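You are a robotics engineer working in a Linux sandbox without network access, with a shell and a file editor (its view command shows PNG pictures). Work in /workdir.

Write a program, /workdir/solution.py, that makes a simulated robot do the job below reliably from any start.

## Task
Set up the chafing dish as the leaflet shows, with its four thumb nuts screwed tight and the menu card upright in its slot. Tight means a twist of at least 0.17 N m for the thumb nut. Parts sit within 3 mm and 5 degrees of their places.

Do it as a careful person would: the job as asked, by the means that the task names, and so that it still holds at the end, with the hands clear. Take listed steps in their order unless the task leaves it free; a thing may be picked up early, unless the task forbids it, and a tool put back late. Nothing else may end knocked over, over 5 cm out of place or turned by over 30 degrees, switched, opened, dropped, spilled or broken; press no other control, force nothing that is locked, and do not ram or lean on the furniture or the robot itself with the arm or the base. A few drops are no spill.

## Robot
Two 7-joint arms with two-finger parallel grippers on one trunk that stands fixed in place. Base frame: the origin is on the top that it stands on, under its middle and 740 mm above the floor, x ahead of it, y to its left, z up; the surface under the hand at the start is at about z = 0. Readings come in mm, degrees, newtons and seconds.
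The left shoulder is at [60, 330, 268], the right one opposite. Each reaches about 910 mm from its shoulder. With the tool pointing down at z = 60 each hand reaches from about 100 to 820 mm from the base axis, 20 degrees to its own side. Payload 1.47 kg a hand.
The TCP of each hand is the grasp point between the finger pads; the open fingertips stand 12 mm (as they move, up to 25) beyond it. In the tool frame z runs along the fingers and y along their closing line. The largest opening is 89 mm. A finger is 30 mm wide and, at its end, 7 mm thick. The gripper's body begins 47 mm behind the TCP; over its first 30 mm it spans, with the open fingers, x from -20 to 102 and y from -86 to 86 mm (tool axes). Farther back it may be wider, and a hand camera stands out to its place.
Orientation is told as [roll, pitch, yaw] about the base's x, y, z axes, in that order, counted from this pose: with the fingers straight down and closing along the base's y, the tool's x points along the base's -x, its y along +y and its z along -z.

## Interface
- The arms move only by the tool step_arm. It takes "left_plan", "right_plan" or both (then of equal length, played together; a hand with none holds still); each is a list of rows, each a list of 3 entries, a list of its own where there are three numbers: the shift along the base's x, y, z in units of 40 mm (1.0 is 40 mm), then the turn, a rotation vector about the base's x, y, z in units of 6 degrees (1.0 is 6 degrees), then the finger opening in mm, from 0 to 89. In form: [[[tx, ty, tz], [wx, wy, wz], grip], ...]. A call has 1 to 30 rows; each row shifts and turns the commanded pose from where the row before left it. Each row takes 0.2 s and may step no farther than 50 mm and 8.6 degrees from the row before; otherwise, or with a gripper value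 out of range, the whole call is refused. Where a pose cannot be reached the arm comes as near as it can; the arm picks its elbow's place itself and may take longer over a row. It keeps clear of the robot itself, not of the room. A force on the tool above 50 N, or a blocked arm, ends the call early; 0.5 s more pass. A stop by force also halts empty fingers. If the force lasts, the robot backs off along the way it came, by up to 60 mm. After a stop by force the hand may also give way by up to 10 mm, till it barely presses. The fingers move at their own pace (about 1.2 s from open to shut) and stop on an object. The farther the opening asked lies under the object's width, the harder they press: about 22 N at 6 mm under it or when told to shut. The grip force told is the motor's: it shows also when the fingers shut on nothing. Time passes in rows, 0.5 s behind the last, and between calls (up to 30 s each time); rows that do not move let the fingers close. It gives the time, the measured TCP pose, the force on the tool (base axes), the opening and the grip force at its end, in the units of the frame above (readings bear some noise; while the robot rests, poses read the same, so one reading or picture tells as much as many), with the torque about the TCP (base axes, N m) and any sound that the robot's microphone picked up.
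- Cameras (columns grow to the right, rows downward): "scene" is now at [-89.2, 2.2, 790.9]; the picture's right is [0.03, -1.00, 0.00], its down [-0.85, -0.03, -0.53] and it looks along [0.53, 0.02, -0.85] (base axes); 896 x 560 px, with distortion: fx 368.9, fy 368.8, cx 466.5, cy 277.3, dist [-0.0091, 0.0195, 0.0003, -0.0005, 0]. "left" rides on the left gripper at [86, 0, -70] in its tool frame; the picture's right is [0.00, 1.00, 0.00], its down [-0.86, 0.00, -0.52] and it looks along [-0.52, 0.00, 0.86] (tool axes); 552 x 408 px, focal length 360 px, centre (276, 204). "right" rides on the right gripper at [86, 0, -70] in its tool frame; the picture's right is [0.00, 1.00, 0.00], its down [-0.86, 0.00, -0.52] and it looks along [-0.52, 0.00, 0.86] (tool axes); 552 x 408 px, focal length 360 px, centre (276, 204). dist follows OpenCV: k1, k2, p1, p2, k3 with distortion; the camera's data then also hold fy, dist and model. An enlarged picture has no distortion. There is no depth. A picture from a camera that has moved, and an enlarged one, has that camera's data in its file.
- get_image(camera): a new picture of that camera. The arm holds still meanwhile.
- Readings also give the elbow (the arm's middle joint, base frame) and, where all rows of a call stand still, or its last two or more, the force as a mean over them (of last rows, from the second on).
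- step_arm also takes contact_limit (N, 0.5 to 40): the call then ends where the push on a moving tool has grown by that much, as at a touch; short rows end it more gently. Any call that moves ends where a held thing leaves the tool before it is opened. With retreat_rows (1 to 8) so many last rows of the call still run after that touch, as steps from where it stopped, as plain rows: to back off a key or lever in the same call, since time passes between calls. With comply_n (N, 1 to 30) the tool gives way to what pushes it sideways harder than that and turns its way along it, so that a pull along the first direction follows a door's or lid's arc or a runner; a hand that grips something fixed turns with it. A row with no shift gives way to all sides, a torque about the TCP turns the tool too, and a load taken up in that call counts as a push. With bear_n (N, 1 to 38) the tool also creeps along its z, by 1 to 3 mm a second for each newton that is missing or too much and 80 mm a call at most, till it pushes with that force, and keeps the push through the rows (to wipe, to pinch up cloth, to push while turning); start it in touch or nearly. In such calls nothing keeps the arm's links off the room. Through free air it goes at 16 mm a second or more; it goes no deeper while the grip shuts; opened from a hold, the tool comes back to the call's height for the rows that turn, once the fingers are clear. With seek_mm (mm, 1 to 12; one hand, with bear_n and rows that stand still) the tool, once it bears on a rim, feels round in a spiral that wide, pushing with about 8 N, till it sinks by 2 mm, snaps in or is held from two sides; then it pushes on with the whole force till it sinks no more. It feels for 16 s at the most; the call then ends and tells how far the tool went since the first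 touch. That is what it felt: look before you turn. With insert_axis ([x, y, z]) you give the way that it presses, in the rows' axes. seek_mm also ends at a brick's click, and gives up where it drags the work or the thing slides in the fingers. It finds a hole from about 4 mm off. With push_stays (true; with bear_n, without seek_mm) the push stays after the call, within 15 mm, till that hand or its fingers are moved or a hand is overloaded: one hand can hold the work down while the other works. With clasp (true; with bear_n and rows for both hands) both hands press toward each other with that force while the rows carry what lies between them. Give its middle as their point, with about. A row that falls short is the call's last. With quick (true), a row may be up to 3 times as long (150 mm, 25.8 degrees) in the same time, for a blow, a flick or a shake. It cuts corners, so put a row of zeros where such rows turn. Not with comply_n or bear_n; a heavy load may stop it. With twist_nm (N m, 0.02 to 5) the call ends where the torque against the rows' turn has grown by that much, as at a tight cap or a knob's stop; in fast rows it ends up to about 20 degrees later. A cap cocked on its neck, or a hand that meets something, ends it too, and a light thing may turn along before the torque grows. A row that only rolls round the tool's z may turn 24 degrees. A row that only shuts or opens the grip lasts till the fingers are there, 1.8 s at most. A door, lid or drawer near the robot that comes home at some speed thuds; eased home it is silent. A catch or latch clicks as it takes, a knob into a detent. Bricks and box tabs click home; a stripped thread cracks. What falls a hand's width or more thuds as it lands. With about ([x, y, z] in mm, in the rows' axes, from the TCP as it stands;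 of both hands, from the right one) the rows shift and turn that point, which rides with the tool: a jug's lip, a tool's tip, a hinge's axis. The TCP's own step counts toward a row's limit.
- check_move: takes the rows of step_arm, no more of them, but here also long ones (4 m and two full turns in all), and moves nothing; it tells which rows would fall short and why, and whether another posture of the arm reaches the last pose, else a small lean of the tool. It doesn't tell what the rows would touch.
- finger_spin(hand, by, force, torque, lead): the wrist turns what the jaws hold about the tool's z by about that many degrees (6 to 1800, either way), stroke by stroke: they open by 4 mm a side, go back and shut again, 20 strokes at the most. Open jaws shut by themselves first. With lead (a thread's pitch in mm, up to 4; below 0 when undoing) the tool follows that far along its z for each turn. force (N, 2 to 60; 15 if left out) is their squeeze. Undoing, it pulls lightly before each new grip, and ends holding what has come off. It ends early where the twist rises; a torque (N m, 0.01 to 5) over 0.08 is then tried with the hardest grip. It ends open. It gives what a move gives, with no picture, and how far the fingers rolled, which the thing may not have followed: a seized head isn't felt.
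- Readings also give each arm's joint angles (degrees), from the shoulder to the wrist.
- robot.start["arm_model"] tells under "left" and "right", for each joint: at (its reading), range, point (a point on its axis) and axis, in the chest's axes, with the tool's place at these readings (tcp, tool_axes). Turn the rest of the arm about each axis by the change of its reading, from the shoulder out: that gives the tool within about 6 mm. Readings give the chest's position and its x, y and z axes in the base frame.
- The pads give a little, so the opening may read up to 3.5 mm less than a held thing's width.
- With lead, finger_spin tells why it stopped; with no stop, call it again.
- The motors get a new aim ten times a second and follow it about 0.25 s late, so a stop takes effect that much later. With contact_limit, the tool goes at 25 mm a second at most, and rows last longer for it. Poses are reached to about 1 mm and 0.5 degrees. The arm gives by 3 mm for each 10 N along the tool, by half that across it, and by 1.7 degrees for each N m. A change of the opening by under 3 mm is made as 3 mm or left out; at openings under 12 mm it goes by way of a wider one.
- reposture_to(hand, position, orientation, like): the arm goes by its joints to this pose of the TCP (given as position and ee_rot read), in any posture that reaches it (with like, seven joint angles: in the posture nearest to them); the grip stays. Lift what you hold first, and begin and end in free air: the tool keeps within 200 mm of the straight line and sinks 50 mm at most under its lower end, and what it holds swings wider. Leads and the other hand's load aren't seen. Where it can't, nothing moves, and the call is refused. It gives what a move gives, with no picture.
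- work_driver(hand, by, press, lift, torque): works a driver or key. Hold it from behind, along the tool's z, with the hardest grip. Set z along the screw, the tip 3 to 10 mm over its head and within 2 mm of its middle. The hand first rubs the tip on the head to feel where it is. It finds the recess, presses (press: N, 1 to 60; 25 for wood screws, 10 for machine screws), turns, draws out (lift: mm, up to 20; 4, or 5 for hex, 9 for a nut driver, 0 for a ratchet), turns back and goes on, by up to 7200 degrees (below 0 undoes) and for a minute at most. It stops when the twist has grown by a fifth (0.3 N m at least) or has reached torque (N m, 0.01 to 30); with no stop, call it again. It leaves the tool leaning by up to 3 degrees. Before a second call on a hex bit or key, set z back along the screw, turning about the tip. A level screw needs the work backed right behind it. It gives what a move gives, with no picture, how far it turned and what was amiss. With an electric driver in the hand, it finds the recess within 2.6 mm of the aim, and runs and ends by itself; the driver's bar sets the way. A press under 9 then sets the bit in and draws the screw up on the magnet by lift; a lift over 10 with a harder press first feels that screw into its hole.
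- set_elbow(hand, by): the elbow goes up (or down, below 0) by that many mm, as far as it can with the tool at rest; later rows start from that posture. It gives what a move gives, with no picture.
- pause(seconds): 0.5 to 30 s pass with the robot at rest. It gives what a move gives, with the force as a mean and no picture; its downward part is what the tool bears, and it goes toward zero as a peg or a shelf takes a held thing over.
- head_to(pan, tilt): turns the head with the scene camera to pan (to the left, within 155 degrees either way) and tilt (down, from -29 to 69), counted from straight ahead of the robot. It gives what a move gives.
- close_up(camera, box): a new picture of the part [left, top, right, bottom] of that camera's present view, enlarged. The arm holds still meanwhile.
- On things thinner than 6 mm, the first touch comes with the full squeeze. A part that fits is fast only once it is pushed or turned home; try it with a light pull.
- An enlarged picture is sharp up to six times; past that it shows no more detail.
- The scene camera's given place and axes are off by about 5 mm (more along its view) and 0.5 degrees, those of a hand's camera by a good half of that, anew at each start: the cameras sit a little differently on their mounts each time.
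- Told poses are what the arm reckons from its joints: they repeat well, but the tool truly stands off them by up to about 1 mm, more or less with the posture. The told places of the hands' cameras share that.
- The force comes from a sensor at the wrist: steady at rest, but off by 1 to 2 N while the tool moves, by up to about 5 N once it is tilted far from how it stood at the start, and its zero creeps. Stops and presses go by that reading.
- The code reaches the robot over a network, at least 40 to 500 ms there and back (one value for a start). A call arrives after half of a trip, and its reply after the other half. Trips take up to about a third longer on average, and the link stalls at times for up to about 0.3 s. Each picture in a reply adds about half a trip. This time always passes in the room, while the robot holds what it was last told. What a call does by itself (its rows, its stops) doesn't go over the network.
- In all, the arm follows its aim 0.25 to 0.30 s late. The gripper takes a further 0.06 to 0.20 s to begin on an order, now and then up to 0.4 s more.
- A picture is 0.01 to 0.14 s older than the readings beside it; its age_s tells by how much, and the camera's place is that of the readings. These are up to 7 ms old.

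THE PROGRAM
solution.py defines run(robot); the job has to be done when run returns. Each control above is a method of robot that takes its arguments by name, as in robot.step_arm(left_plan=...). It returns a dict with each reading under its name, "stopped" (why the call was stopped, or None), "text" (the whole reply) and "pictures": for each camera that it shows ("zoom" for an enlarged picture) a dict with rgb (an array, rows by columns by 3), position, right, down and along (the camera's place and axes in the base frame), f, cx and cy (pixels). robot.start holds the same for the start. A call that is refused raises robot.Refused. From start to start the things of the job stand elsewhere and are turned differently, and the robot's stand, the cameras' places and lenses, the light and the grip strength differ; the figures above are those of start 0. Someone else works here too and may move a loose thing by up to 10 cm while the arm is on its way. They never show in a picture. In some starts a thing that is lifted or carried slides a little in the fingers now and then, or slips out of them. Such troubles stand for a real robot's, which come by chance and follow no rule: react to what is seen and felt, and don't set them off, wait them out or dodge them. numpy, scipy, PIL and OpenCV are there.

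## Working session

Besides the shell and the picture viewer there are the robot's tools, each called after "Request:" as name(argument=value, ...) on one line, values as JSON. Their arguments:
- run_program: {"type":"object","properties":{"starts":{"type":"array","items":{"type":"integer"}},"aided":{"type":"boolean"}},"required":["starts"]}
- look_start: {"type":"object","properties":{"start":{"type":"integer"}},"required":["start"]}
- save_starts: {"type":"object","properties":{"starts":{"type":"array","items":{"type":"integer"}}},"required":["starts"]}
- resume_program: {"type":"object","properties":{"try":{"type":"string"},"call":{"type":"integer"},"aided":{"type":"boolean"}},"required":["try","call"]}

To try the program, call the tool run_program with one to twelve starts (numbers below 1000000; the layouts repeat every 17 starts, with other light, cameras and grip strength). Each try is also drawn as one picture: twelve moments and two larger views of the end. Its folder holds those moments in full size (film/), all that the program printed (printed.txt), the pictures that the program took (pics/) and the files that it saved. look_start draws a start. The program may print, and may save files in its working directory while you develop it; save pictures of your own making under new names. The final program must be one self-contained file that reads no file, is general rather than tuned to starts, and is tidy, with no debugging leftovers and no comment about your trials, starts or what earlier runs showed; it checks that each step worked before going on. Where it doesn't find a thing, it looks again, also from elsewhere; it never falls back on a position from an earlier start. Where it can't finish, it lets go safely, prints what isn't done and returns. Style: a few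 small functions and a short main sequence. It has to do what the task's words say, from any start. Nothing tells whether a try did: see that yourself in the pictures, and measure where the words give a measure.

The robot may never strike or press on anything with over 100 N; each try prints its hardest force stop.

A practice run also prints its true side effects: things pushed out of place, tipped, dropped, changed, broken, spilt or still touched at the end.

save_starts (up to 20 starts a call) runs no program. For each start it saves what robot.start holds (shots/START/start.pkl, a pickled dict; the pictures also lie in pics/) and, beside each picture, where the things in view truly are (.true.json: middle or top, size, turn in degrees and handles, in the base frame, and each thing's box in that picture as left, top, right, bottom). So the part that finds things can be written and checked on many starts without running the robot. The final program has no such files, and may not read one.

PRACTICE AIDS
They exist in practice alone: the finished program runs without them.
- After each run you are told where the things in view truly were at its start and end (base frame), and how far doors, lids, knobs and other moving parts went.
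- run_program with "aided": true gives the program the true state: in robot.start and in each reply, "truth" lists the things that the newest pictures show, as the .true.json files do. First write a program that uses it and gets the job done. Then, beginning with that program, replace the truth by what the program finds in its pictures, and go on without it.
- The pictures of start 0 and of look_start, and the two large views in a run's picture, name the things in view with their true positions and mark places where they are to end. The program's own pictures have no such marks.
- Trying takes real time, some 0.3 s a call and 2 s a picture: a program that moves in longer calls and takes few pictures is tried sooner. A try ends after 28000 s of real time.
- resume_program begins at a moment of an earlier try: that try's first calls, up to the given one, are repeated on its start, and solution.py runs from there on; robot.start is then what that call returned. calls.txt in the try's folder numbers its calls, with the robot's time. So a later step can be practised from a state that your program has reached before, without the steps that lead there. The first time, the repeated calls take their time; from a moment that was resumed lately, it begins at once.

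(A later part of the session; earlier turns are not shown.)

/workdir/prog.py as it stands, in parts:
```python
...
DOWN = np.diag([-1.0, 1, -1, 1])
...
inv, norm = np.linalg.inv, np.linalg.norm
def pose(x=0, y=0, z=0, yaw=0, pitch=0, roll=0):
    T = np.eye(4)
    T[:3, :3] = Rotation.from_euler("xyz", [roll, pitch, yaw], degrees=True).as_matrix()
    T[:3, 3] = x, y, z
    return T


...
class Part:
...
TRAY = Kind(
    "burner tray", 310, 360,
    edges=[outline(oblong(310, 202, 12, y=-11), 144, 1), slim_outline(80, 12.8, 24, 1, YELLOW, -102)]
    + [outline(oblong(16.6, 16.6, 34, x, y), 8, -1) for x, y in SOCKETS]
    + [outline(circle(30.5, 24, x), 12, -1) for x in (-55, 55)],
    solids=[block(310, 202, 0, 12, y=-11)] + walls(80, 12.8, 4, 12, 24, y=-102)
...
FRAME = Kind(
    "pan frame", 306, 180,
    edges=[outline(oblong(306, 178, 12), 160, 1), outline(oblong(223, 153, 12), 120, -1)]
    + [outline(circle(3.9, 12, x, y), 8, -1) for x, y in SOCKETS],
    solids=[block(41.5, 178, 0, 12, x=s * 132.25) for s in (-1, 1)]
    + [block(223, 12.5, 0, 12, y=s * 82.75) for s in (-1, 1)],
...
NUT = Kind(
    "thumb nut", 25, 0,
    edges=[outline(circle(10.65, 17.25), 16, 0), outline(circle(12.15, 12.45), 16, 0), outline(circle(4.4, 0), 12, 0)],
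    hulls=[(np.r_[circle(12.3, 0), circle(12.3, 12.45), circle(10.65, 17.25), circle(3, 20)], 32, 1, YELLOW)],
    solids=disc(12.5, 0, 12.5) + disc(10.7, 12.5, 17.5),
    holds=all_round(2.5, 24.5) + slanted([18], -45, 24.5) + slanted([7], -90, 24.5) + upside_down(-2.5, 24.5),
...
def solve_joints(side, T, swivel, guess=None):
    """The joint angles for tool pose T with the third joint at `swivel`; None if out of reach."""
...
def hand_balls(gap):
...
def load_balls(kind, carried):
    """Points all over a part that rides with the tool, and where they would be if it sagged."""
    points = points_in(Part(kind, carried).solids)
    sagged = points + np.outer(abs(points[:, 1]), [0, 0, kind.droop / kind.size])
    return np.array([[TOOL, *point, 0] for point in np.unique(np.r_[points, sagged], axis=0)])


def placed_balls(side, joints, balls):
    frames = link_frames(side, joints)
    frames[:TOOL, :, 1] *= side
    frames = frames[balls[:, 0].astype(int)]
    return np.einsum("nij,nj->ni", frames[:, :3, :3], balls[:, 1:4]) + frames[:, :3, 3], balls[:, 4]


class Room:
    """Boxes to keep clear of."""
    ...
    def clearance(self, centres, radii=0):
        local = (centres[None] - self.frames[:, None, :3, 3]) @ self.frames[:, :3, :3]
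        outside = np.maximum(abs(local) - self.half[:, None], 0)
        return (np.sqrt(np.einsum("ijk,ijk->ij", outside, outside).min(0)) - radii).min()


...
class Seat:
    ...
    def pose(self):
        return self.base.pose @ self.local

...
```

View /workdir/v/a.png

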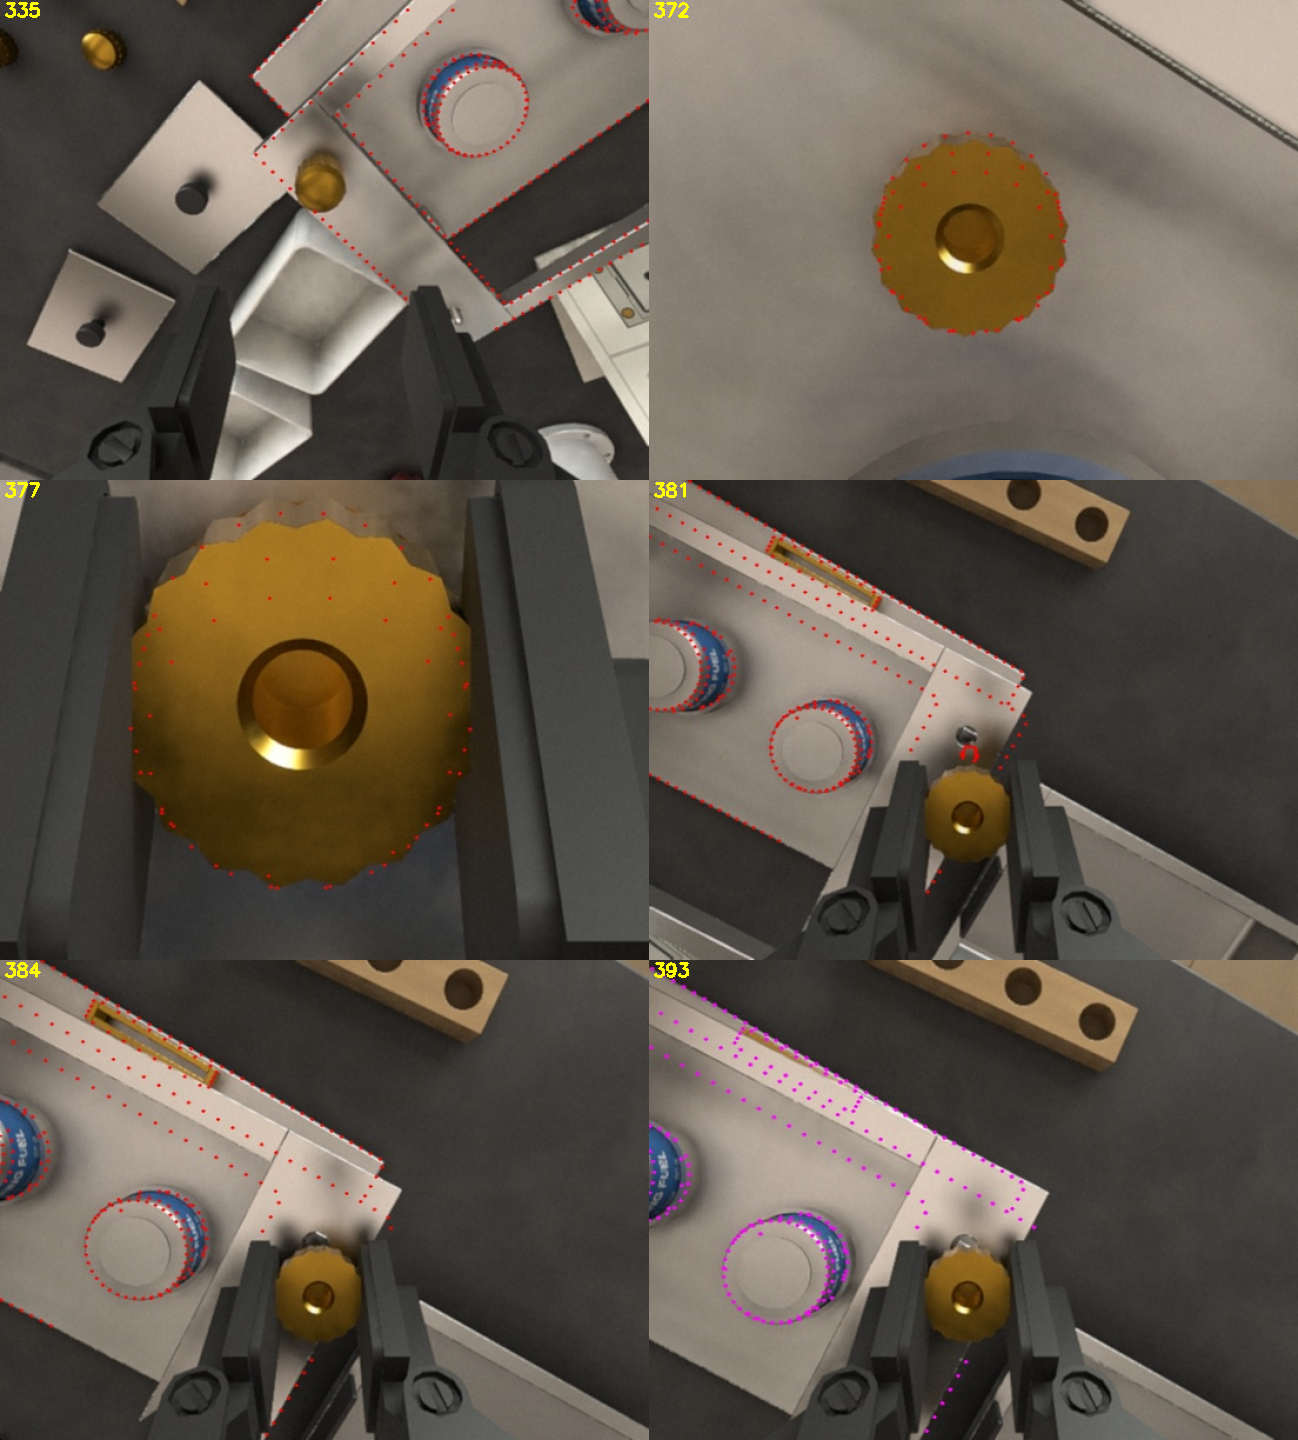

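```bash
cd /workdir && export OMP_NUM_THREADS=1 && cat > t6.py <<'E'
from prog import *
tray=Part(TRAY,pose(517.3,109,0,88.8)); fr=Part(FRAME,tray.pose@pose(z=112))
room=Room(fr.solids)
T=pose(557.2,86.8,78.3,-147.5,29.6,2.6)@DOWN
a=solve_joints(-1,T,0,np.array([32,14,0,120,-43,39,97.]))
b=np.array([34,10,-3,120,-50,44,106.]); c=np.array([43,24,0,90,-26,60,83.])
nut=pose(563.8,89.7,47.2); carried=inv(T)@nut
hand=np.vstack([hand_balls(0),load_balls(NUT,carried)]); hand2=np.vstack([hand_balls(23),load_balls(NUT,carried)])
print(a.round(1))
for p,q in ((a,b),(b,c)):
    print([round(room.clearance(*placed_balls(-1,j,hand)),1) for j in np.linspace(p,q,16)])
    print([round(room.clearance(*placed_balls(-1,j,hand2)),1) for j in np.linspace(p,q,16)])
E
python t6.py | sed 's/np.float64//g'; grep -n "^379\|^380\| 379 \| 380 " runs/046_start239/calls.txt | cut -c1-400; cat src/f_finding.py
```

```text
[ 31.8  21.7   0.  119.8 -51.4  33.  106.3]
[(18.1), (16.3), (15.4), (15.0), (12.0), (8.9), (5.1), (3.5), (2.6), (3.8), (2.8), (2.4), (8.4), (15.3), (22.2), (29.1)]
[(13.5), (11.7), (9.9), (8.4), (6.3), (2.1), (-0.3), (-3.5), (-3.5), (0.2), (2.8), (2.4), (8.4), (15.3), (22.2), (29.1)]
[(29.1), (32.1), (35.2), (38.3), (41.4), (44.5), (47.4), (50.2), (52.9), (55.5), (57.8), (60.0), (62.0), (63.8), (65.6), (67.3)]
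[(29.1), (32.1), (35.2), (38.3), (41.4), (44.5), (47.4), (50.2), (52.9), (55.5), (57.8), (60.0), (62.0), (63.8), (65.6), (67.3)]
379:379 764.5 s reposture_to
380:380 766.1 s reposture_to
# ---------------------------------------------------------------- finding things

WORK_AREA = (30, 1050, -600, 680)
HAND_PLAY, HEAD_PLAY = [3, 3, 3, 0.4, 0.4, 0.4], [5, 5, 7, 0.5, 0.5, 0.5]   # of the cameras on their mounts
SURE = {CAN: 0.5, NUT: 0.35, RACK: 0.5, LEG: 0.45, CARD: 0.45, EASEL: 0.72, TIPPED_EASEL: 0.87}


def missing(part):
    """Notes that the part has to be looked for, and gives the trouble to raise."""
    part.lost = True
    return Trouble(f"the {part.kind.name} is not where it should be")


def is_sure(kind, found, share=1.0):
    return found.quality > max(0.35, share * SURE.get(kind, 0.6)) and found.count >= 12


def around(point, reach):
    return point[0] - reach, point[0] + reach, point[1] - reach, point[1] + reach


def within(area, point):
    return area[0] < point[0] < area[1] and area[2] < point[1] < area[3]


def area_corners(area, z=0):
    return np.array(list(product(area[:2], area[2:], [z])), float)


def covers(part, point):
    corners, local = apply(inv(part.pose), part.corners), apply(inv(part.pose), point)
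    return ((corners.min(0) < local) & (local < corners.max(0)))[:2].all()


def levelled(T, z=0):
    return pose(*T[:2, 3], z, heading(T[:3, 0]))


def move_all(parts, move):
    for part in parts:
        part.pose = move @ part.pose


def detect(cell, group, picture, area, count=1, but=()):
    """Poses on the table, clear of known things, at which the picture shows such a group of parts; the surest first."""
    kind, solids, found = group[0].kind, cell.solids(but), []
    known = [part for part in cell.parts if part not in but]
    printed = [part.corners for part in known if part.kind in EASELS]
    fits = [(fit([part.moved(T) for part in group], [picture], ROUGH, solids=solids, reach=10), T)
            for T in search(group, picture, area, 6 * count + 10, printed)]
    for result, T in sorted(fits, key=lambda pair: -pair[0].quality):
        new = group[0].moved(levelled(result.move @ T))
        shown = is_sure(kind, result) and result.count > kind.size / 6 and picture.tint(new) > kind.tint
        shown &= kind is not NUT or not blocked(new.middle[None], picture.pose[:3, 3], solids)[0]
        if shown and not any(covers(part, new.pose[:3, 3]) or covers(new, part.pose[:3, 3]) for part in known + found):
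            found.append(new)
    return [part.pose for part in found]


def refit(cell, parts, pictures, spread=ON_TABLE, axes=None, reach=6):
    """Fits the parts as one body, and takes their new poses if the pictures bear them out."""
    solids = cell.solids(but=parts)
    best = fit(parts, pictures, spread, axes, solids, 2.5)
    best = best_fit(best, parts, [EYE], 0.75, pictures, spread, axes, solids, reach)
    ring = [pose(*point) for point in circle(reach / 2.5, 0)[::6] if reach > 6]
    best = best_fit(best, parts, ring, 0.75, pictures, spread, axes, solids, 4)
    if not is_sure(parts[0].kind, best, 0.75):
        return None
    move_all(parts, best.move)
    return best


def lacking(cell, kinds=KIT):
    """Those of the kinds of which not all parts are known."""
    return [kind for kind in kinds if len(cell.of(kind)) < KIT.get(kind, 0)]


def survey(cell, picture, look, area):
    """Adds the parts of the kit that are not yet known; a nut only once a closer look bears it out."""
    for kind in lacking(cell):
        contents = IN_RACK * (kind is RACK)
        for T in detect(cell, [Part(kind, EYE)] + contents, picture, area, KIT[kind]):
            new = Part(kind, T)
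            if kind in lacking(cell) and (kind is not NUT or refit(cell, [new], [look(new.corners)], reach=4)):
                cell.parts += [new] + [Part(part.kind, T @ part.pose, new) for part in contents]


def overview(cell):
    cell.park()
    return cell.look(area_corners((120, 950, -520, 560)))


def complete(cell, kinds):
    """Sees that all parts of these kinds are known, looking from the head and then, if need be, from the hands."""
    if lacking(cell, kinds):
        survey(cell, overview(cell), cell.look, WORK_AREA)
    for arm in cell.arms:
        for y, x in product((100, 300, 500), (300, 500, 700)):
            point = np.array([x, -arm.side * y, 0])
            if lacking(cell, kinds) and (joints := arm.viewpoint(point, 450)) is not None:
                arm.travel(joints)
                survey(cell, arm.look(), arm.look, around(point, 200))
        arm.park()
    for kind in lacking(cell, kinds):
        raise Trouble(f"a {kind.name} can't be found")


def hand_views(cell, point, span, zoom=None):
    """Pictures of the point from up to three sides, by the cameras of the free hands."""
    pictures, sides = [], [0, 120, 240]
    free = [arm for arm in cell.arms if not arm.load]
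    for far, arm in product((span, span + 100), sorted(free, key=lambda arm: norm(arm.tool[:2, 3] - point[:2]))):
        for first in sides * (len(pictures) < 2):
            joints = arm.viewpoint(point, far, range(first, first + 90, 30))
            if joints is not None:
                arm.travel(joints)
                pictures.append(arm.look(zoom))
        arm.park()
    return pictures


def overlook(arm, part, facing=(0, 0, 0)):
    """A picture of the whole part from above, if possible facing this way, or else from where the hand is."""
    joints = arm.viewpoint(part.middle, 190 + part.kind.size / 2, facing=facing)
    if joints is not None:
        arm.travel(joints)
    return arm.look()


def relocate(cell, root, pictures):
    """Looks for a part, and all that is on it, that may have been moved along the table; tells whether it was found."""
    group = cell.group(root)
    upright = [part.moved(inv(root.pose)) for part in group]
    looks = FRAME if any(part.kind is FRAME for part in group) else root.kind
    for picture in pictures:
        for T in detect(cell, upright, picture, around(root.pose[:3, 3], 130), but=group):
            move_all(group, nearest_like(looks, T, root.pose) @ inv(root.pose))
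            root.lost = False
            return True
    return False


def could_lie(cell, part, known):
    """Whether the part would rest on something at its pose, and isn't a known thing, the brass slot or mere print."""
    room = Room(FURNITURE[:1] + cell.solids(but=[known]))
    if part.kind is NUT and (abs(apply(inv(cell.tray.pose @ SLOT), part.middle)) < [46, 9, 40]).all():
        return False
    return (room.clearance(np.array([frame[:3, 3] for frame, _ in part.solids] + [part.middle])) > 0
            and room.clearance(points_in(part.solids)) < 8
            and not any(covers(other, part.middle) for other in cell.parts if other.kind in EASELS)
            and all(norm(other.middle - part.middle) > 10 for other in cell.of(part.kind) if other is not known))


def likeliest(cell, part, starts, pictures):
    """The merit and the pose of the best of the fits that begin at these poses; None if none is good."""
    kind, solids, found = part.kind, cell.solids(but=[part]), []
    for start in [Part(kind, T) for T in starts]:
        result = fit([start], pictures, ANY_WAY, pose(*start.middle), solids, 3 + kind.span / 40)
        seen = start.moved(result.move)
        tinted = any(picture.tint(seen) > kind.tint for picture in pictures)
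        if tinted and is_sure(kind, result, 0.95) and could_lie(cell, seen, part):
            marks = np.mean([grain(picture, seen, solids) for picture in pictures]) if kind is NUT else 0
            found.append((result.quality + 0.035 * marks + 0.08 * (lean(seen.pose) < 6), seen.pose))
    return max(found, key=itemgetter(0), default=None)


def make_out(cell, part, point):
    """How surely and just how a part that the head sees near the point lies there; None if it is not there."""
    kind, solids = part.kind, cell.solids(but=[part])
    head = cell.look(point + oblong(1, 1, 0) * (1.6 * kind.span + 60))
    views = hand_views(cell, point, 210 + 0.6 * kind.span, point + circle(kind.span + 70, 0))
    best = likeliest(cell, part, search_anyhow(kind, [head] + views, point), views) if views else None
    if best and kind.topples > 90:
        best = likeliest(cell, part, [best[1] @ twin for twin in [EYE] + kind.twins] + tumbled(kind, best[1]), views)
    if best and kind is CAN and sum(lettering(picture, Part(CAN, best[1]), solids) for picture in [head] + views) < 0:
        return best[0], best[1] @ CAN_UPENDED
    return best


def perches(cell, part, picture, pixel):
    """Where a part that shows at the pixel may lie: at the lowest point in view, or high up on something."""
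    solids, line = cell.solids(but=[part]), picture.sightline(pixel, np.arange(10, 180, 5))
    room, line = Room(solids), line[~blocked(line, picture.pose[:3, 3], picture.fingers + solids)]
    high = [point for point in line[12:] if part.kind.size < 100 and room.clearance(point[None] - [0, 0, 20]) < 12]
    return [point for point in list(line[:1]) + high[-1:] if within(WORK_AREA, point)]


def changed_places(cell, part, picture):
    """The points, nearest to the part's last place first, at which the head sees something new of about its size."""
    changed = differences(cell.before, picture) & (picture.channels[YELLOW] > part.kind.tint)
    count, labels = cv2.connectedComponents(cv2.morphologyEx(changed.astype("u1"), cv2.MORPH_CLOSE, np.ones((13, 13))))
    points = []
    for pixels in [np.argwhere(labels == label)[:, ::-1] for label in range(1, count)]:
        extent = np.ptp(pixels, axis=0) / (part.kind.span * picture.scale(part.middle))
        if len(pixels) > 30 and norm(extent) > 0.25:
            for piece in np.array_split(pixels[pixels[:, extent.argmax()].argsort()], min(3, int(norm(extent) + 0.8))):
                points += perches(cell, part, picture, (piece.min(0) + piece.max(0)) / 2)
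    return sorted(points, key=lambda point: norm(point[:2] - part.middle[:2]))


def at_rest(cell, part, T):
    """A seen pose made exact: level if it stands on the table, with its x down if it is slim and has toppled."""
    kind = part.kind
    if kind is NUT:
        room = Room(FURNITURE[:1] + cell.solids(but=[part]))
        foot = apply(T, [[0, 0, 10]]) - [0, 0, 10 + 2.3 * norm(T[:2, 2])]
        T = shifted(T, z=next((z for z in np.arange(4, -7, -0.5) if not room.clearance(foot + [0, 0, z])), 0))
    if lean(T) < 4 and abs(T[2, 3]) < 4:
        return levelled(T)
    if lean(T) > 30 and kind.topples > 90:
        toppled = pose(*T[:3, 3], heading(T[:3, 2]), lean(T))
        return nearest_like(kind, T, toppled) if kind.period and lean(T) < 70 else toppled
    return T


def track_down(cell, part, picture):
    """The pose of a part that lies anyhow, looked for where the head's picture suggests; None if it isn't found."""
    kind, tried = part.kind, []
    flat = [] if kind in (LEG, CARD) else detect(cell, [Part(kind, EYE)], picture, WORK_AREA, but=[part])
    points = [Part(kind, T).middle for T in flat[:1]] + changed_places(cell, part, picture)[:5]
    points.insert(len(points) if part.lost and not part.base else 0, part.middle)
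    while points and len(tried) < 8:
        point = points.pop(0)
        if all(norm(point - other) > kind.span / 5 for other in tried):
            tried.append(point)
            if seen := make_out(cell, part, point):
                if seen[0] > 0.62:
                    return at_rest(cell, part, seen[1])
                points.append(Part(kind, seen[1]).middle)
    return None


def find(cell, part, picture):
    """Finds a part that has fallen or been moved, with the help of the head's picture; tells whether it was found."""
    kind = part.kind
    if kind.holds and (T := track_down(cell, part, picture)) is not None:
        move_all([other for other in cell.parts if other is part or other.base is part], T @ inv(part.pose))
        part.base, part.lost = None, False
        return True
    point = np.r_[part.pose[:2, 3], 0]
    return kind.size > 100 and not part.base and (
        relocate(cell, part, [cell.look(area_corners(around(point, 130 + kind.size / 3)))])
        or relocate(cell, part, hand_views(cell, point, 380)))


def looks_moved(cell, part, picture, changed):
    """Whether the picture has changed where the part was in plain view, and a closer look doesn't show it there."""
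    pixels = picture.edges([part], cell.solids(but=[part]))[1]
    plain = len(pixels) > (0.7 * len(picture.edges([part])[1]) if part.base else 12)
    pixels = pixels[picture.inside(pixels)].astype(int)
    if not plain or len(pixels) < 12 or changed[pixels[:, 1], pixels[:, 0]].mean() < 0.25:
        return False
    if part.base:
        seen = fit([part], [cell.look(part.corners)], NEAR, solids=cell.solids(but=[part]))
        return not is_sure(part.kind, seen, 0.75)
    return not refit(cell, cell.group(part), [cell.look(part.corners)], reach=12)


def review(cell):
    """Sees from the head whether things still are where they were, and finds those that aren't."""
    picture, mishap = overview(cell), any(part.lost for part in cell.parts)
    changed = differences(cell.before, picture)
    for part in sorted(cell.parts, key=lambda p: (bool(p.kind.holds), not p.lost, bool(p.base), -p.kind.size)):
        if part.lost or (mishap or part.root is not cell.tray) and looks_moved(cell, part, picture, changed):
            if not find(cell, part, picture) and part.lost:
                if part.kind is not NUT:
                    raise Trouble(f"the {part.kind.name} can't be found")
                cell.parts.remove(part)
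    if not mishap:
        cell.before = picture


def calibrate(arm):
    """Finds how the hand's camera truly sits, from views of the tray from all sides; tells whether that went well."""
    cell, tray, pictures, seen = arm.cell, arm.cell.tray, [], []
    cell.park(but=arm)
    for first, x, span in ((0, 0, 330), (90, 90, 200), (180, 0, 330), (270, -90, 200)):
        joints = arm.viewpoint(apply(tray.pose, [x, -11, 12]), span, range(first, first + 90, 30))
        if joints is not None:
            arm.travel(joints)
            pictures.append(arm.look())
            if not (refit(cell, [tray], pictures[-1:], ROUGH, reach=15) or not seen and relocate(cell, tray, pictures)):
                return False
            seen.append(tray.pose)
            tray.pose = levelled(np.mean(seen, axis=0))
    if len(seen) < 2:
        return False
    for reach in (16, 6):
        found = fit([tray], pictures, [5, 5, 0.1, 0.02, 0.02, 2], None, cell.solids([tray]), reach, HAND_PLAY)
        tray.pose = levelled(found.move @ tray.pose)
    if found.quality > 0.65:
        arm.mount = found.mount
    return arm.mount is not EYE


def calibrate_head(cell):
    """Finds how the head's camera truly sits, from the tray as the hands have seen it; tells whether that went well."""
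    picture, tray = overview(cell), cell.tray
    for T in search([Part(TRAY, EYE)], picture, around(tray.middle, 80), 3):
        seen, true = apply(inv(picture.told), [Part(TRAY, T).middle, tray.middle])
        picture.pose = picture.told @ from_twist(np.r_[0, 0, 0, np.degrees(np.cross(seen, true) / (seen @ true))])
        for reach in (12, 5):
            found = fit([tray], [picture], FIXED, reach=reach, mount_spread=HEAD_PLAY)
        if found.quality > 0.6:
            cell.mount, cell.before = found.mount, picture
            return True
    return False


def note_easel(cell, picture):
    """Notes the leaflet's easel, if it is on the table, as a thing to keep clear of."""
    cell.parts += [Part(kind, T) for kind in EASELS for T in detect(cell, [Part(kind, EYE)], picture, WORK_AREA)][:1]


def get_ready(cell):
    """Finds all the parts and calibrates the cameras on the tray."""
    for arm in cell.arms:
        arm.slide(shifted(arm.tool, z=430 - arm.tool[2, 3]), pace=35)
    cell.call("head_to", pan=0, tilt=52)
    cell.head = cell.call("get_image", camera="scene")["pictures"]["scene"]
    note_easel(cell, overview(cell))
    complete(cell, [TRAY])
    for _ in range(4):
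        if all(arm.mount is not EYE or calibrate(arm) for arm in cell.arms) and calibrate_head(cell):
            break
        find(cell, cell.tray, overview(cell))
    else:
        raise Trouble("the cameras can't be calibrated on the burner tray")
    cell.parts = cell.of(TRAY)
    note_easel(cell, cell.before)
    complete(cell, [kind for kind in KIT if kind is not NUT])
    cell.spots = [part.moved(EYE) for part in cell.parts if part.kind.holds and not part.base]
```

```bash
cd /workdir && cat sub.py; grep -n "pickle" dev.py | head; grep -n "hand_balls(" src/*.py; sed -n '/^def fit/,/^def best_fit/p' src/c_vision.py; grep -n "NUT = " -A12 src/b_parts.py; sed -n '/^def grain/,/^def /p' src/c_vision.py
```

```text
def sub(f,a,b):
    f=f if '.' in f else __import__('glob').glob(f'/workdir/src/{f}_*.py')[0]
    s=open(f).read(); assert s.count(a)==1,(f,a,s.count(a)); open(f,'w').write(s.replace(a,b))
def between(f,a,b,new):
    """replace from the start of a up to the start of b"""
    f=f if '.' in f else __import__('glob').glob(f'/workdir/src/{f}_*.py')[0]
    s=open(f).read(); assert s.count(a)==1,(f,a,s.count(a)); i=s.index(a); j=s.index(b,i+1) if b else len(s); open(f,'w').write(s[:i]+new+s[j:])
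1:"""dev harness: logging proxy, overlays, state pickles"""
2:import sys,time,pickle,os,traceback,importlib
62:        if SAVE[0]=='all': pickle.dump(dict(parts=pack(before),others=pack([p for p in cell.parts if p not in parts]),pics=[p.args for p in pictures],a=a,k=k),open(f'o/{N[0]:04d}_{parts[0].kind.name.split()[-1]}.pkl','wb'))
84:    pickle.dump(d,open(f's/{name}.pkl','wb')); log('== SAVED',name,'at call',N[0])
88:    d=pickle.load(open(path if path[0]=='/' else '/workdir/runs/'+path,'rb'))
107:        st=pickle.load(open(f,'rb'))['state']
127:        if SAVE[0]=='all': pickle.dump(dict(parts=pack(group),others=pack(cell.parts),pics=[picture.args],a=(area,*a),k=k),open(f'o/{picture.n:04d}_detect.pkl','wb'))
188:    pickle.dump(dict(parts=pack([part]),others=pack([p for p in cell.parts if p is not part]),pics=[p.args for p in pics],a=(point,),truth=truths(part.kind,pics)),open(f'o/{pics[0].n:04d}_make.pkl','wb'))
198:    pickle.dump(dict(parts=pack([part]),others=pack([p for p in cell.parts if p is not part]),pics=[cell.before.args,picture.args]),open(f'o/{picture.n:04d}_diff.pkl','wb'))
216:            pickle.dump(dict(parts=pack([before]),others=pack([p for p in arm.cell.parts if p is not part]),pics=[pic.args for pic in pics],a=([1.5,.3,5,2,6,2],),k=dict(axes=P.finger_axes(arm),reach=8),truth=truths(part.kind,pics)),open(f'o/{pics[0].n:04d}_load.pkl','wb'))
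src/d_reach.py:76:def hand_balls(gap):
src/e_robot.py:38:        balls = placed_balls(self.side, self.joints, np.vstack([ARM_BALLS, hand_balls(self.opening)[-8:]]))
src/e_robot.py:75:        hand, play, ways = hand_balls(gap), np.inf, []
src/e_robot.py:96:        hand = np.vstack([hand_balls(self.opening)] + ([load_balls(self.load.kind, self.carried)] if self.load else []))
src/e_robot.py:153:            if way and room.clearance(*placed_balls(self.side, way.joints, hand_balls(89))) > 25:
src/g_handling.py:357:        if arm.room().clearance(*placed_balls(arm.side, arm.joints, hand_balls(arm.opening))) < 20:
def fit(parts, pictures, spread=ON_TABLE, axes=None, solids=(), reach=6, mount_spread=FIXED):
    """The move, of about `spread` along and about `axes`, that lays the parts' edges on the pictures' edges."""
    axes = pose(*parts[0].pose[:3, 3]) if axes is None else axes
    move, mount = EYE, inv(pictures[0].told) @ pictures[0].pose
    prior, x = 1.0 / np.r_[spread, mount_spread] ** 2, np.zeros(12)
    if not parts[0].kind.period and lean(parts[0].pose) < 45:
        prior[5] = 1e6
    for span in np.geomspace(reach, parts[0].kind.vague, 7):
        rows, misses, hits, ways = [], [], [], []
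        for picture in pictures:
            points, normals, offset, found = picture.match([p.moved(move) for p in parts], span, solids)
            hits.append(found & (abs(offset) < np.maximum(0.7 * span, 1.1 / picture.scale(points))))
            seen = apply(inv(picture.pose), points)
            pull = np.c_[normals, -(normals * seen[:, :2]).sum(1) / seen[:, 2]]
            push = pull @ picture.pose[:3, :3].T @ axes[:3, :3]
            arm = apply(inv(axes), points) - x[:3]
            ways.append(push[:, :2] / (norm(push[:, :2], axis=1)[:, None] + 1e-9))
            rows.append(np.c_[push, np.radians(np.cross(arm, push)), -pull, -np.radians(np.cross(seen, pull))][found])
            misses.append(offset[found])
        J, miss, step = np.vstack(rows), np.concatenate(misses), np.zeros(12)
        for softness in (1, 0.5, 0.3, 0.3):
            weight = 2 / (1 + ((miss - J @ step) / (softness * span)) ** 2) ** 2
            step = np.linalg.solve(J.T * weight @ J + np.diag(prior), J.T @ (weight * miss) - prior * x)
        x += step
        move = axes @ from_twist(x[:6]) @ inv(axes)
        if mount_spread is not FIXED:
            for picture in pictures:
                picture.pose = picture.told @ mount @ from_twist(x[6:])
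    hits, ways = np.concatenate(hits), np.vstack(ways)
    return Fit(move, share_shown(hits, ways), len(hits), mount @ from_twist(x[6:]))


def best_fit(best, parts, starts, enough, *arguments):
242:NUT = Kind(
243-    "thumb nut", 25, 0,
244-    edges=[outline(circle(10.65, 17.25), 16, 0), outline(circle(12.15, 12.45), 16, 0), outline(circle(4.4, 0), 12, 0)],
245-    hulls=[(np.r_[circle(12.3, 0), circle(12.3, 12.45), circle(10.65, 17.25), circle(3, 20)], 32, 1, YELLOW)],
246-    solids=disc(12.5, 0, 12.5) + disc(10.7, 12.5, 17.5),
247-    holds=all_round(2.5, 24.5) + slanted([18], -45, 24.5) + slanted([7], -90, 24.5) + upside_down(-2.5, 24.5),
248-    twins=[pose(z=20, roll=180)], topples=180, tint=0.33)
249-PAN = Kind(
250-    "water pan", 236, 180,
251-    edges=[FLANGE[abs(FLANGE[:, 1]) > 26], outline(rounded(215.4, 145.4, 46, 5), 100, -1)],
252-    solids=walls(220, 150, 3, 0, 43) + walls(236, 166, 11, 43, 46) + [block(220, 150, 0, 3)]
253-    + [block(4, 50, 46, 70, x=s * 116) for s in (-1, 1)],
254-    holds=both_ways(116, 0, 48, 90, 4),
def grain(picture, nut, solids):
    """How well lines in the picture run as the nut's grooves and the rim of its hole would."""
    points, view = apply(nut.pose, KNURL[:, :3]), picture.pose[:3, 3] - nut.middle
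    across = np.cross(KNURL[:, 3:6] @ nut.pose[:3, :3].T, view)
    across /= norm(across, axis=1)[:, None] + 1e-9
    ripple, wrong = [abs([1, -2, 1] @ np.log([picture.values(GREY, points + k * step) + 15 for k in (-1, 0, 1)]))
                     for step in (across, np.cross(across, view / norm(view)))]
    return ((ripple - wrong) / (ripple + wrong + 0.2) - 0.05) @ picture.faces(points, points - nut.middle, 0.6, solids)


def lettering(picture, can, solids):
```

```bash
cd /workdir && cat dev.py | head -150
```

```text
"""dev harness: logging proxy, overlays, state pickles"""
import sys,time,pickle,os,traceback,importlib
import warnings; warnings.simplefilter("ignore")
import numpy as np, cv2
import prog as P
np.set_printoptions(precision=2,suppress=True,linewidth=200)
LOG=None; N=[0]; TRUTH={}
def log(*a):
    global LOG
    if LOG is None: LOG=open('log.txt','w')
    print(*a,file=LOG,flush=True)
def fmt(T):
    e=P.Rotation.from_matrix(T[:3,:3]).as_euler('xyz',degrees=True)
    return '(%.1f %.1f %.1f|%.1f %.1f %.1f)'%(*T[:3,3],*e)
class Proxy:
    def __init__(s,robot): s.r=robot; s.start=robot.start; s.Refused=robot.Refused; s.t0=time.time(); s.keep(robot.start)
    def keep(s,r):
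        for t in r.get('truth') or []:
            if isinstance(t,dict): TRUTH.setdefault('last',[]).append(t)
    def __getattr__(s,name):
        def f(**k):
            N[0]+=1; d={}
            for a,v in k.items():
                if a.endswith('_plan'):
                    v2=np.array([r[0]+r[1] for r in v]).sum(0)*[40,40,40,6,6,6]; d[a[0]]=f'{len(v)}x{v2.round(1)} g{v[-1][2]:.0f}'
                elif a in('like','orientation','position','box'): d[a[:3]]=np.round(v).astype(int).tolist()
                else: d[a]=v
            head=f'#{N[0]} {name} '+' '.join(f'{a}={v}' for a,v in d.items())
            try: r=getattr(s.r,name)(**k)
            except s.r.Refused as e: log(head,'REFUSED',e); raise
            h=k.get('hand') or ('left' if 'left_plan' in k else 'right' if 'right_plan' in k else None)
            TRUTH['last']=[]; s.keep(r)
            if h:
                extra=[l for l in r['text'].split('\n') if not any(l.startswith(p) for p in('time','left_','right_','chest','head pan','truth'))]
                if 'leant' in r['text']: log('== LEANT',r['text'].split('leant')[1].split('\n')[0])
                log(head,f"\n     t{r.get('time')}/{time.time()-s.t0:.0f}",r.get(h+'_position'),r.get(h+'_ee_rot'),'F',r.get(h+'_force'),'M',r.get(h+'_wrist_torque'),'gap',r.get(h+'_finger_gap'),r.get(h+'_finger_force'),*extra)
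            else: log(head)
            return r
        return f
def draw(im,pic,parts,col,solids=()):
    for u,v in pic.edges(parts,solids)[1]:
        if abs(u)<5000 and abs(v)<5000: cv2.circle(im,(int((u-.5)*16),int((v-.5)*16)),14,col,-1,cv2.LINE_AA,4)
_init=P.Picture.__init__
def init(s,data,*a,**k):
    _init(s,data,*a,**k); s.im=data['rgb'][:,:,::-1].copy(); s.n=N[0]; s.args=({k:v for k,v in data.items()},a); s.truth=TRUTH.get('last') or []
P.Picture.__init__=init
_refit=P.refit; SAVE=[True]
_fit=P.fit; LAST=[None]
def fit(*a,**k):
    LAST[0]=_fit(*a,**k); LAST.append(LAST[0]); return LAST[0]
P.fit=fit
def near(part,truth):
    c=P.apply(P.inv(part.pose),part.corners); c=P.apply(part.pose,(c.min(0)+c.max(0))/2)
    t=[a for a in truth if a.get('name','').endswith(part.kind.name)]
    if not t: return ''
    a=min(t,key=lambda a:P.norm(c-a['centre'])); per=part.kind.period or 1
    return f"err{(c-a['centre']).round(1)} yaw{(P.heading(part.pose[:3,0])-a['yaw']+per/2)%per-per/2:.1f} tilt{a['tilt']}"
def refit(cell,parts,pictures,*a,**k):
    before=[p.moved(P.EYE) for p in parts]; t=time.time()
    if SAVE[0]:
        os.makedirs('o',exist_ok=True)
        if SAVE[0]=='all': pickle.dump(dict(parts=pack(before),others=pack([p for p in cell.parts if p not in parts]),pics=[p.args for p in pictures],a=a,k=k),open(f'o/{N[0]:04d}_{parts[0].kind.name.split()[-1]}.pkl','wb'))
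    del LAST[1:]; r=_refit(cell,parts,pictures,*a,**k); f=max(LAST[1:],key=P.QUALITY)
    after=[p.moved(f.move) for p in before]
    log('   fit',parts[0].kind.name,len(parts),'OK' if r else 'FAIL',f'q{f.quality:.2f} n{f.count}',fmt(after[0].pose),'d',after[0].pose[:3,3]-before[0].pose[:3,3],P.turn_between(P.EYE,f.move),near(after[0],pictures[-1].truth),f'{time.time()-t:.1f}s',*(['mount',fmt(f.mount)] if 'mount_spread' in k else []))
    if SAVE[0]:
        for pic in pictures:
            draw(pic.im,pic,after,(0,0,255) if r else (255,0,255),cell.solids(but=parts)); cv2.imwrite(f'o/{pic.n:04d}.jpg',pic.im)
    return r
P.refit=refit
KINDS={k.name:k for k in vars(P).values() if isinstance(k,P.Kind)}
KINDS.update(junk=P.NUT,leaflet=P.EASELS[0],tipped=P.EASELS[1])
def pack(parts): return [dict(vars(p),kind='tipped' if p.kind is P.EASELS[1] else p.kind.name,base=parts.index(p.base) if p.base in parts else None) for p in parts]
def unpack(ps):
    out=[P.Part(KINDS[p['kind']],p['pose']) for p in ps]
    for q,p in zip(out,ps):
        vars(q).update({k:v for k,v in p.items() if k not in('kind','base','seated')})
        if p.get('base') is not None: q.base=out[p['base']]
    return out
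def save(cell,name):
    os.makedirs('s',exist_ok=True)
    d=dict(parts=pack(cell.parts),mount=cell.mount,head=cell.head,state={k:v for k,v in cell.state.items() if k not in('pictures','truth')},n=N[0],
      arms=[(a.mount,a.opening,cell.parts.index(a.load) if a.load else None,a.carried,a.width) for a in cell.arms],extra={k:v for k,v in vars(cell).items() if k not in('robot','state','parts','arms','mount','head')})
    pickle.dump(d,open(f's/{name}.pkl','wb')); log('== SAVED',name,'at call',N[0])
class Fake:
    Refused=Exception
def load(robot,path):
    d=pickle.load(open(path if path[0]=='/' else '/workdir/runs/'+path,'rb'))
    if robot is None: robot=Fake(); robot.start=d['state']
    cell=P.Cell.__new__(P.Cell); cell.robot=robot; cell.state={**d['state'],**robot.start}; cell.parts=unpack(d['parts']); cell.mount,cell.head=d['mount'],d['head']
    vars(cell).update(d.get('extra',{}))
    cell.arms=[P.Arm(cell,n) for n in P.SIDES]; N[0]=d['n']
    for a,(m,o,l,c,*w) in zip(cell.arms,d['arms']): a.width=(w or [0])[0]; a.mount,a.opening,a.load,a.carried=m,o,None if l is None else cell.parts[l],c
    return cell
def guard(fn):
    def run(robot):
        try: fn(Proxy(robot))
        except Exception as e:
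            log(traceback.format_exc()); print('EXC',repr(e))
    return run
def resume(robot):
    """loads the saved state whose time is that of robot.start"""
    import glob
    k=os.getcwd().split('_start')[-1].split('_')[0]
    best=None
    for f in sorted(glob.glob(f'/workdir/runs/*_start{k}/s/*.pkl'),reverse=True):
        st=pickle.load(open(f,'rb'))['state']
        e=sum(abs(np.array(st[h+'_joint angles'])-robot.start[h+'_joint angles']).sum() for h in P.SIDES)+abs(st['time']-robot.start['time'])*.2
        if best is None or e<best[0]: best=e,f
    log('resume',best); return load(robot,best[1])

_plan=P.plan_move
def plan_move(cell,parts,goal,*a,**k):
    t=time.time(); plan=_plan(cell,parts,goal,*a,**k)
    if plan: log('== PLAN',plan.part.kind.name,plan.arm.name,round(plan.cost),fmt(plan.hold.grasp@P.DOWN),plan.joints.round(),round(time.time()-t,1))
    else: log('== NO PLAN',parts[0].kind.name,fmt(goal),round(time.time()-t,1))
    return plan
P.plan_move=plan_move
_detect=P.detect
def detect(cell,group,picture,area,*a,**k):
    t=time.time(); r=_detect(cell,group,picture,area,*a,**k)
    log('   detect',group[0].kind.name,np.round(area),[fmt(T) for T in r[:4]],f'{time.time()-t:.1f}s')
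    if SAVE[0]:
        os.makedirs('o',exist_ok=True)
        for T in r: draw(picture.im,picture,[p.moved(T) for p in group],(0,255,0))
        cv2.imwrite(f'o/{picture.n:04d}.jpg',picture.im)
        if SAVE[0]=='all': pickle.dump(dict(parts=pack(group),others=pack(cell.parts),pics=[picture.args],a=(area,*a),k=k),open(f'o/{picture.n:04d}_detect.pkl','wb'))
    return r
P.detect=detect

def _print(*a): log('== PRINT',*a)
SKIP=[]; DROP={}; RNG=[None]
def short(kind): return kind.name.split()[-1]
def job(cell,until=None):
    RNG[0]=np.random.default_rng(int(abs(sum(cell.state['left_joint angles']))*1000+time.time())%99999); skipped=[]; last=None
    while True:
        seat=next((s for s in P.open_seats(cell) if short(s.kind) not in SKIP and not any(k is s.kind and P.distance(T,s.pose)<9 for k,T in skipped)),None)
        if not seat or seat.kind is until: break
        if seat.kind is not last: P.clear_hands(cell); save(cell,short(seat.kind)); last=seat.kind
        try: P.fill(cell,seat); log('== DONE',seat.kind.name,'call',N[0],'t',cell.state['time'])
        except P.Trouble as e:
            log('== FAILED',e); print('FAILED',e); save(cell,'failed')
            if not DROP or short(seat.kind) not in('can','nut','lid','card'): break
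            P.clear_hands(cell); skipped.append((seat.kind,seat.pose))
            bad=[p for p in cell.of(seat.kind) if p.lost] or P.loose_parts(cell,seat.kind)[:1]
            for p in bad:
                p.lost=False; p.kind=P.Kind('junk',p.kind.size,0,p.kind.edges,p.kind.solids,p.kind.hulls); KINDS['junk']=p.kind
    P.clear_hands(cell)
def full(until=None):
    @guard
```

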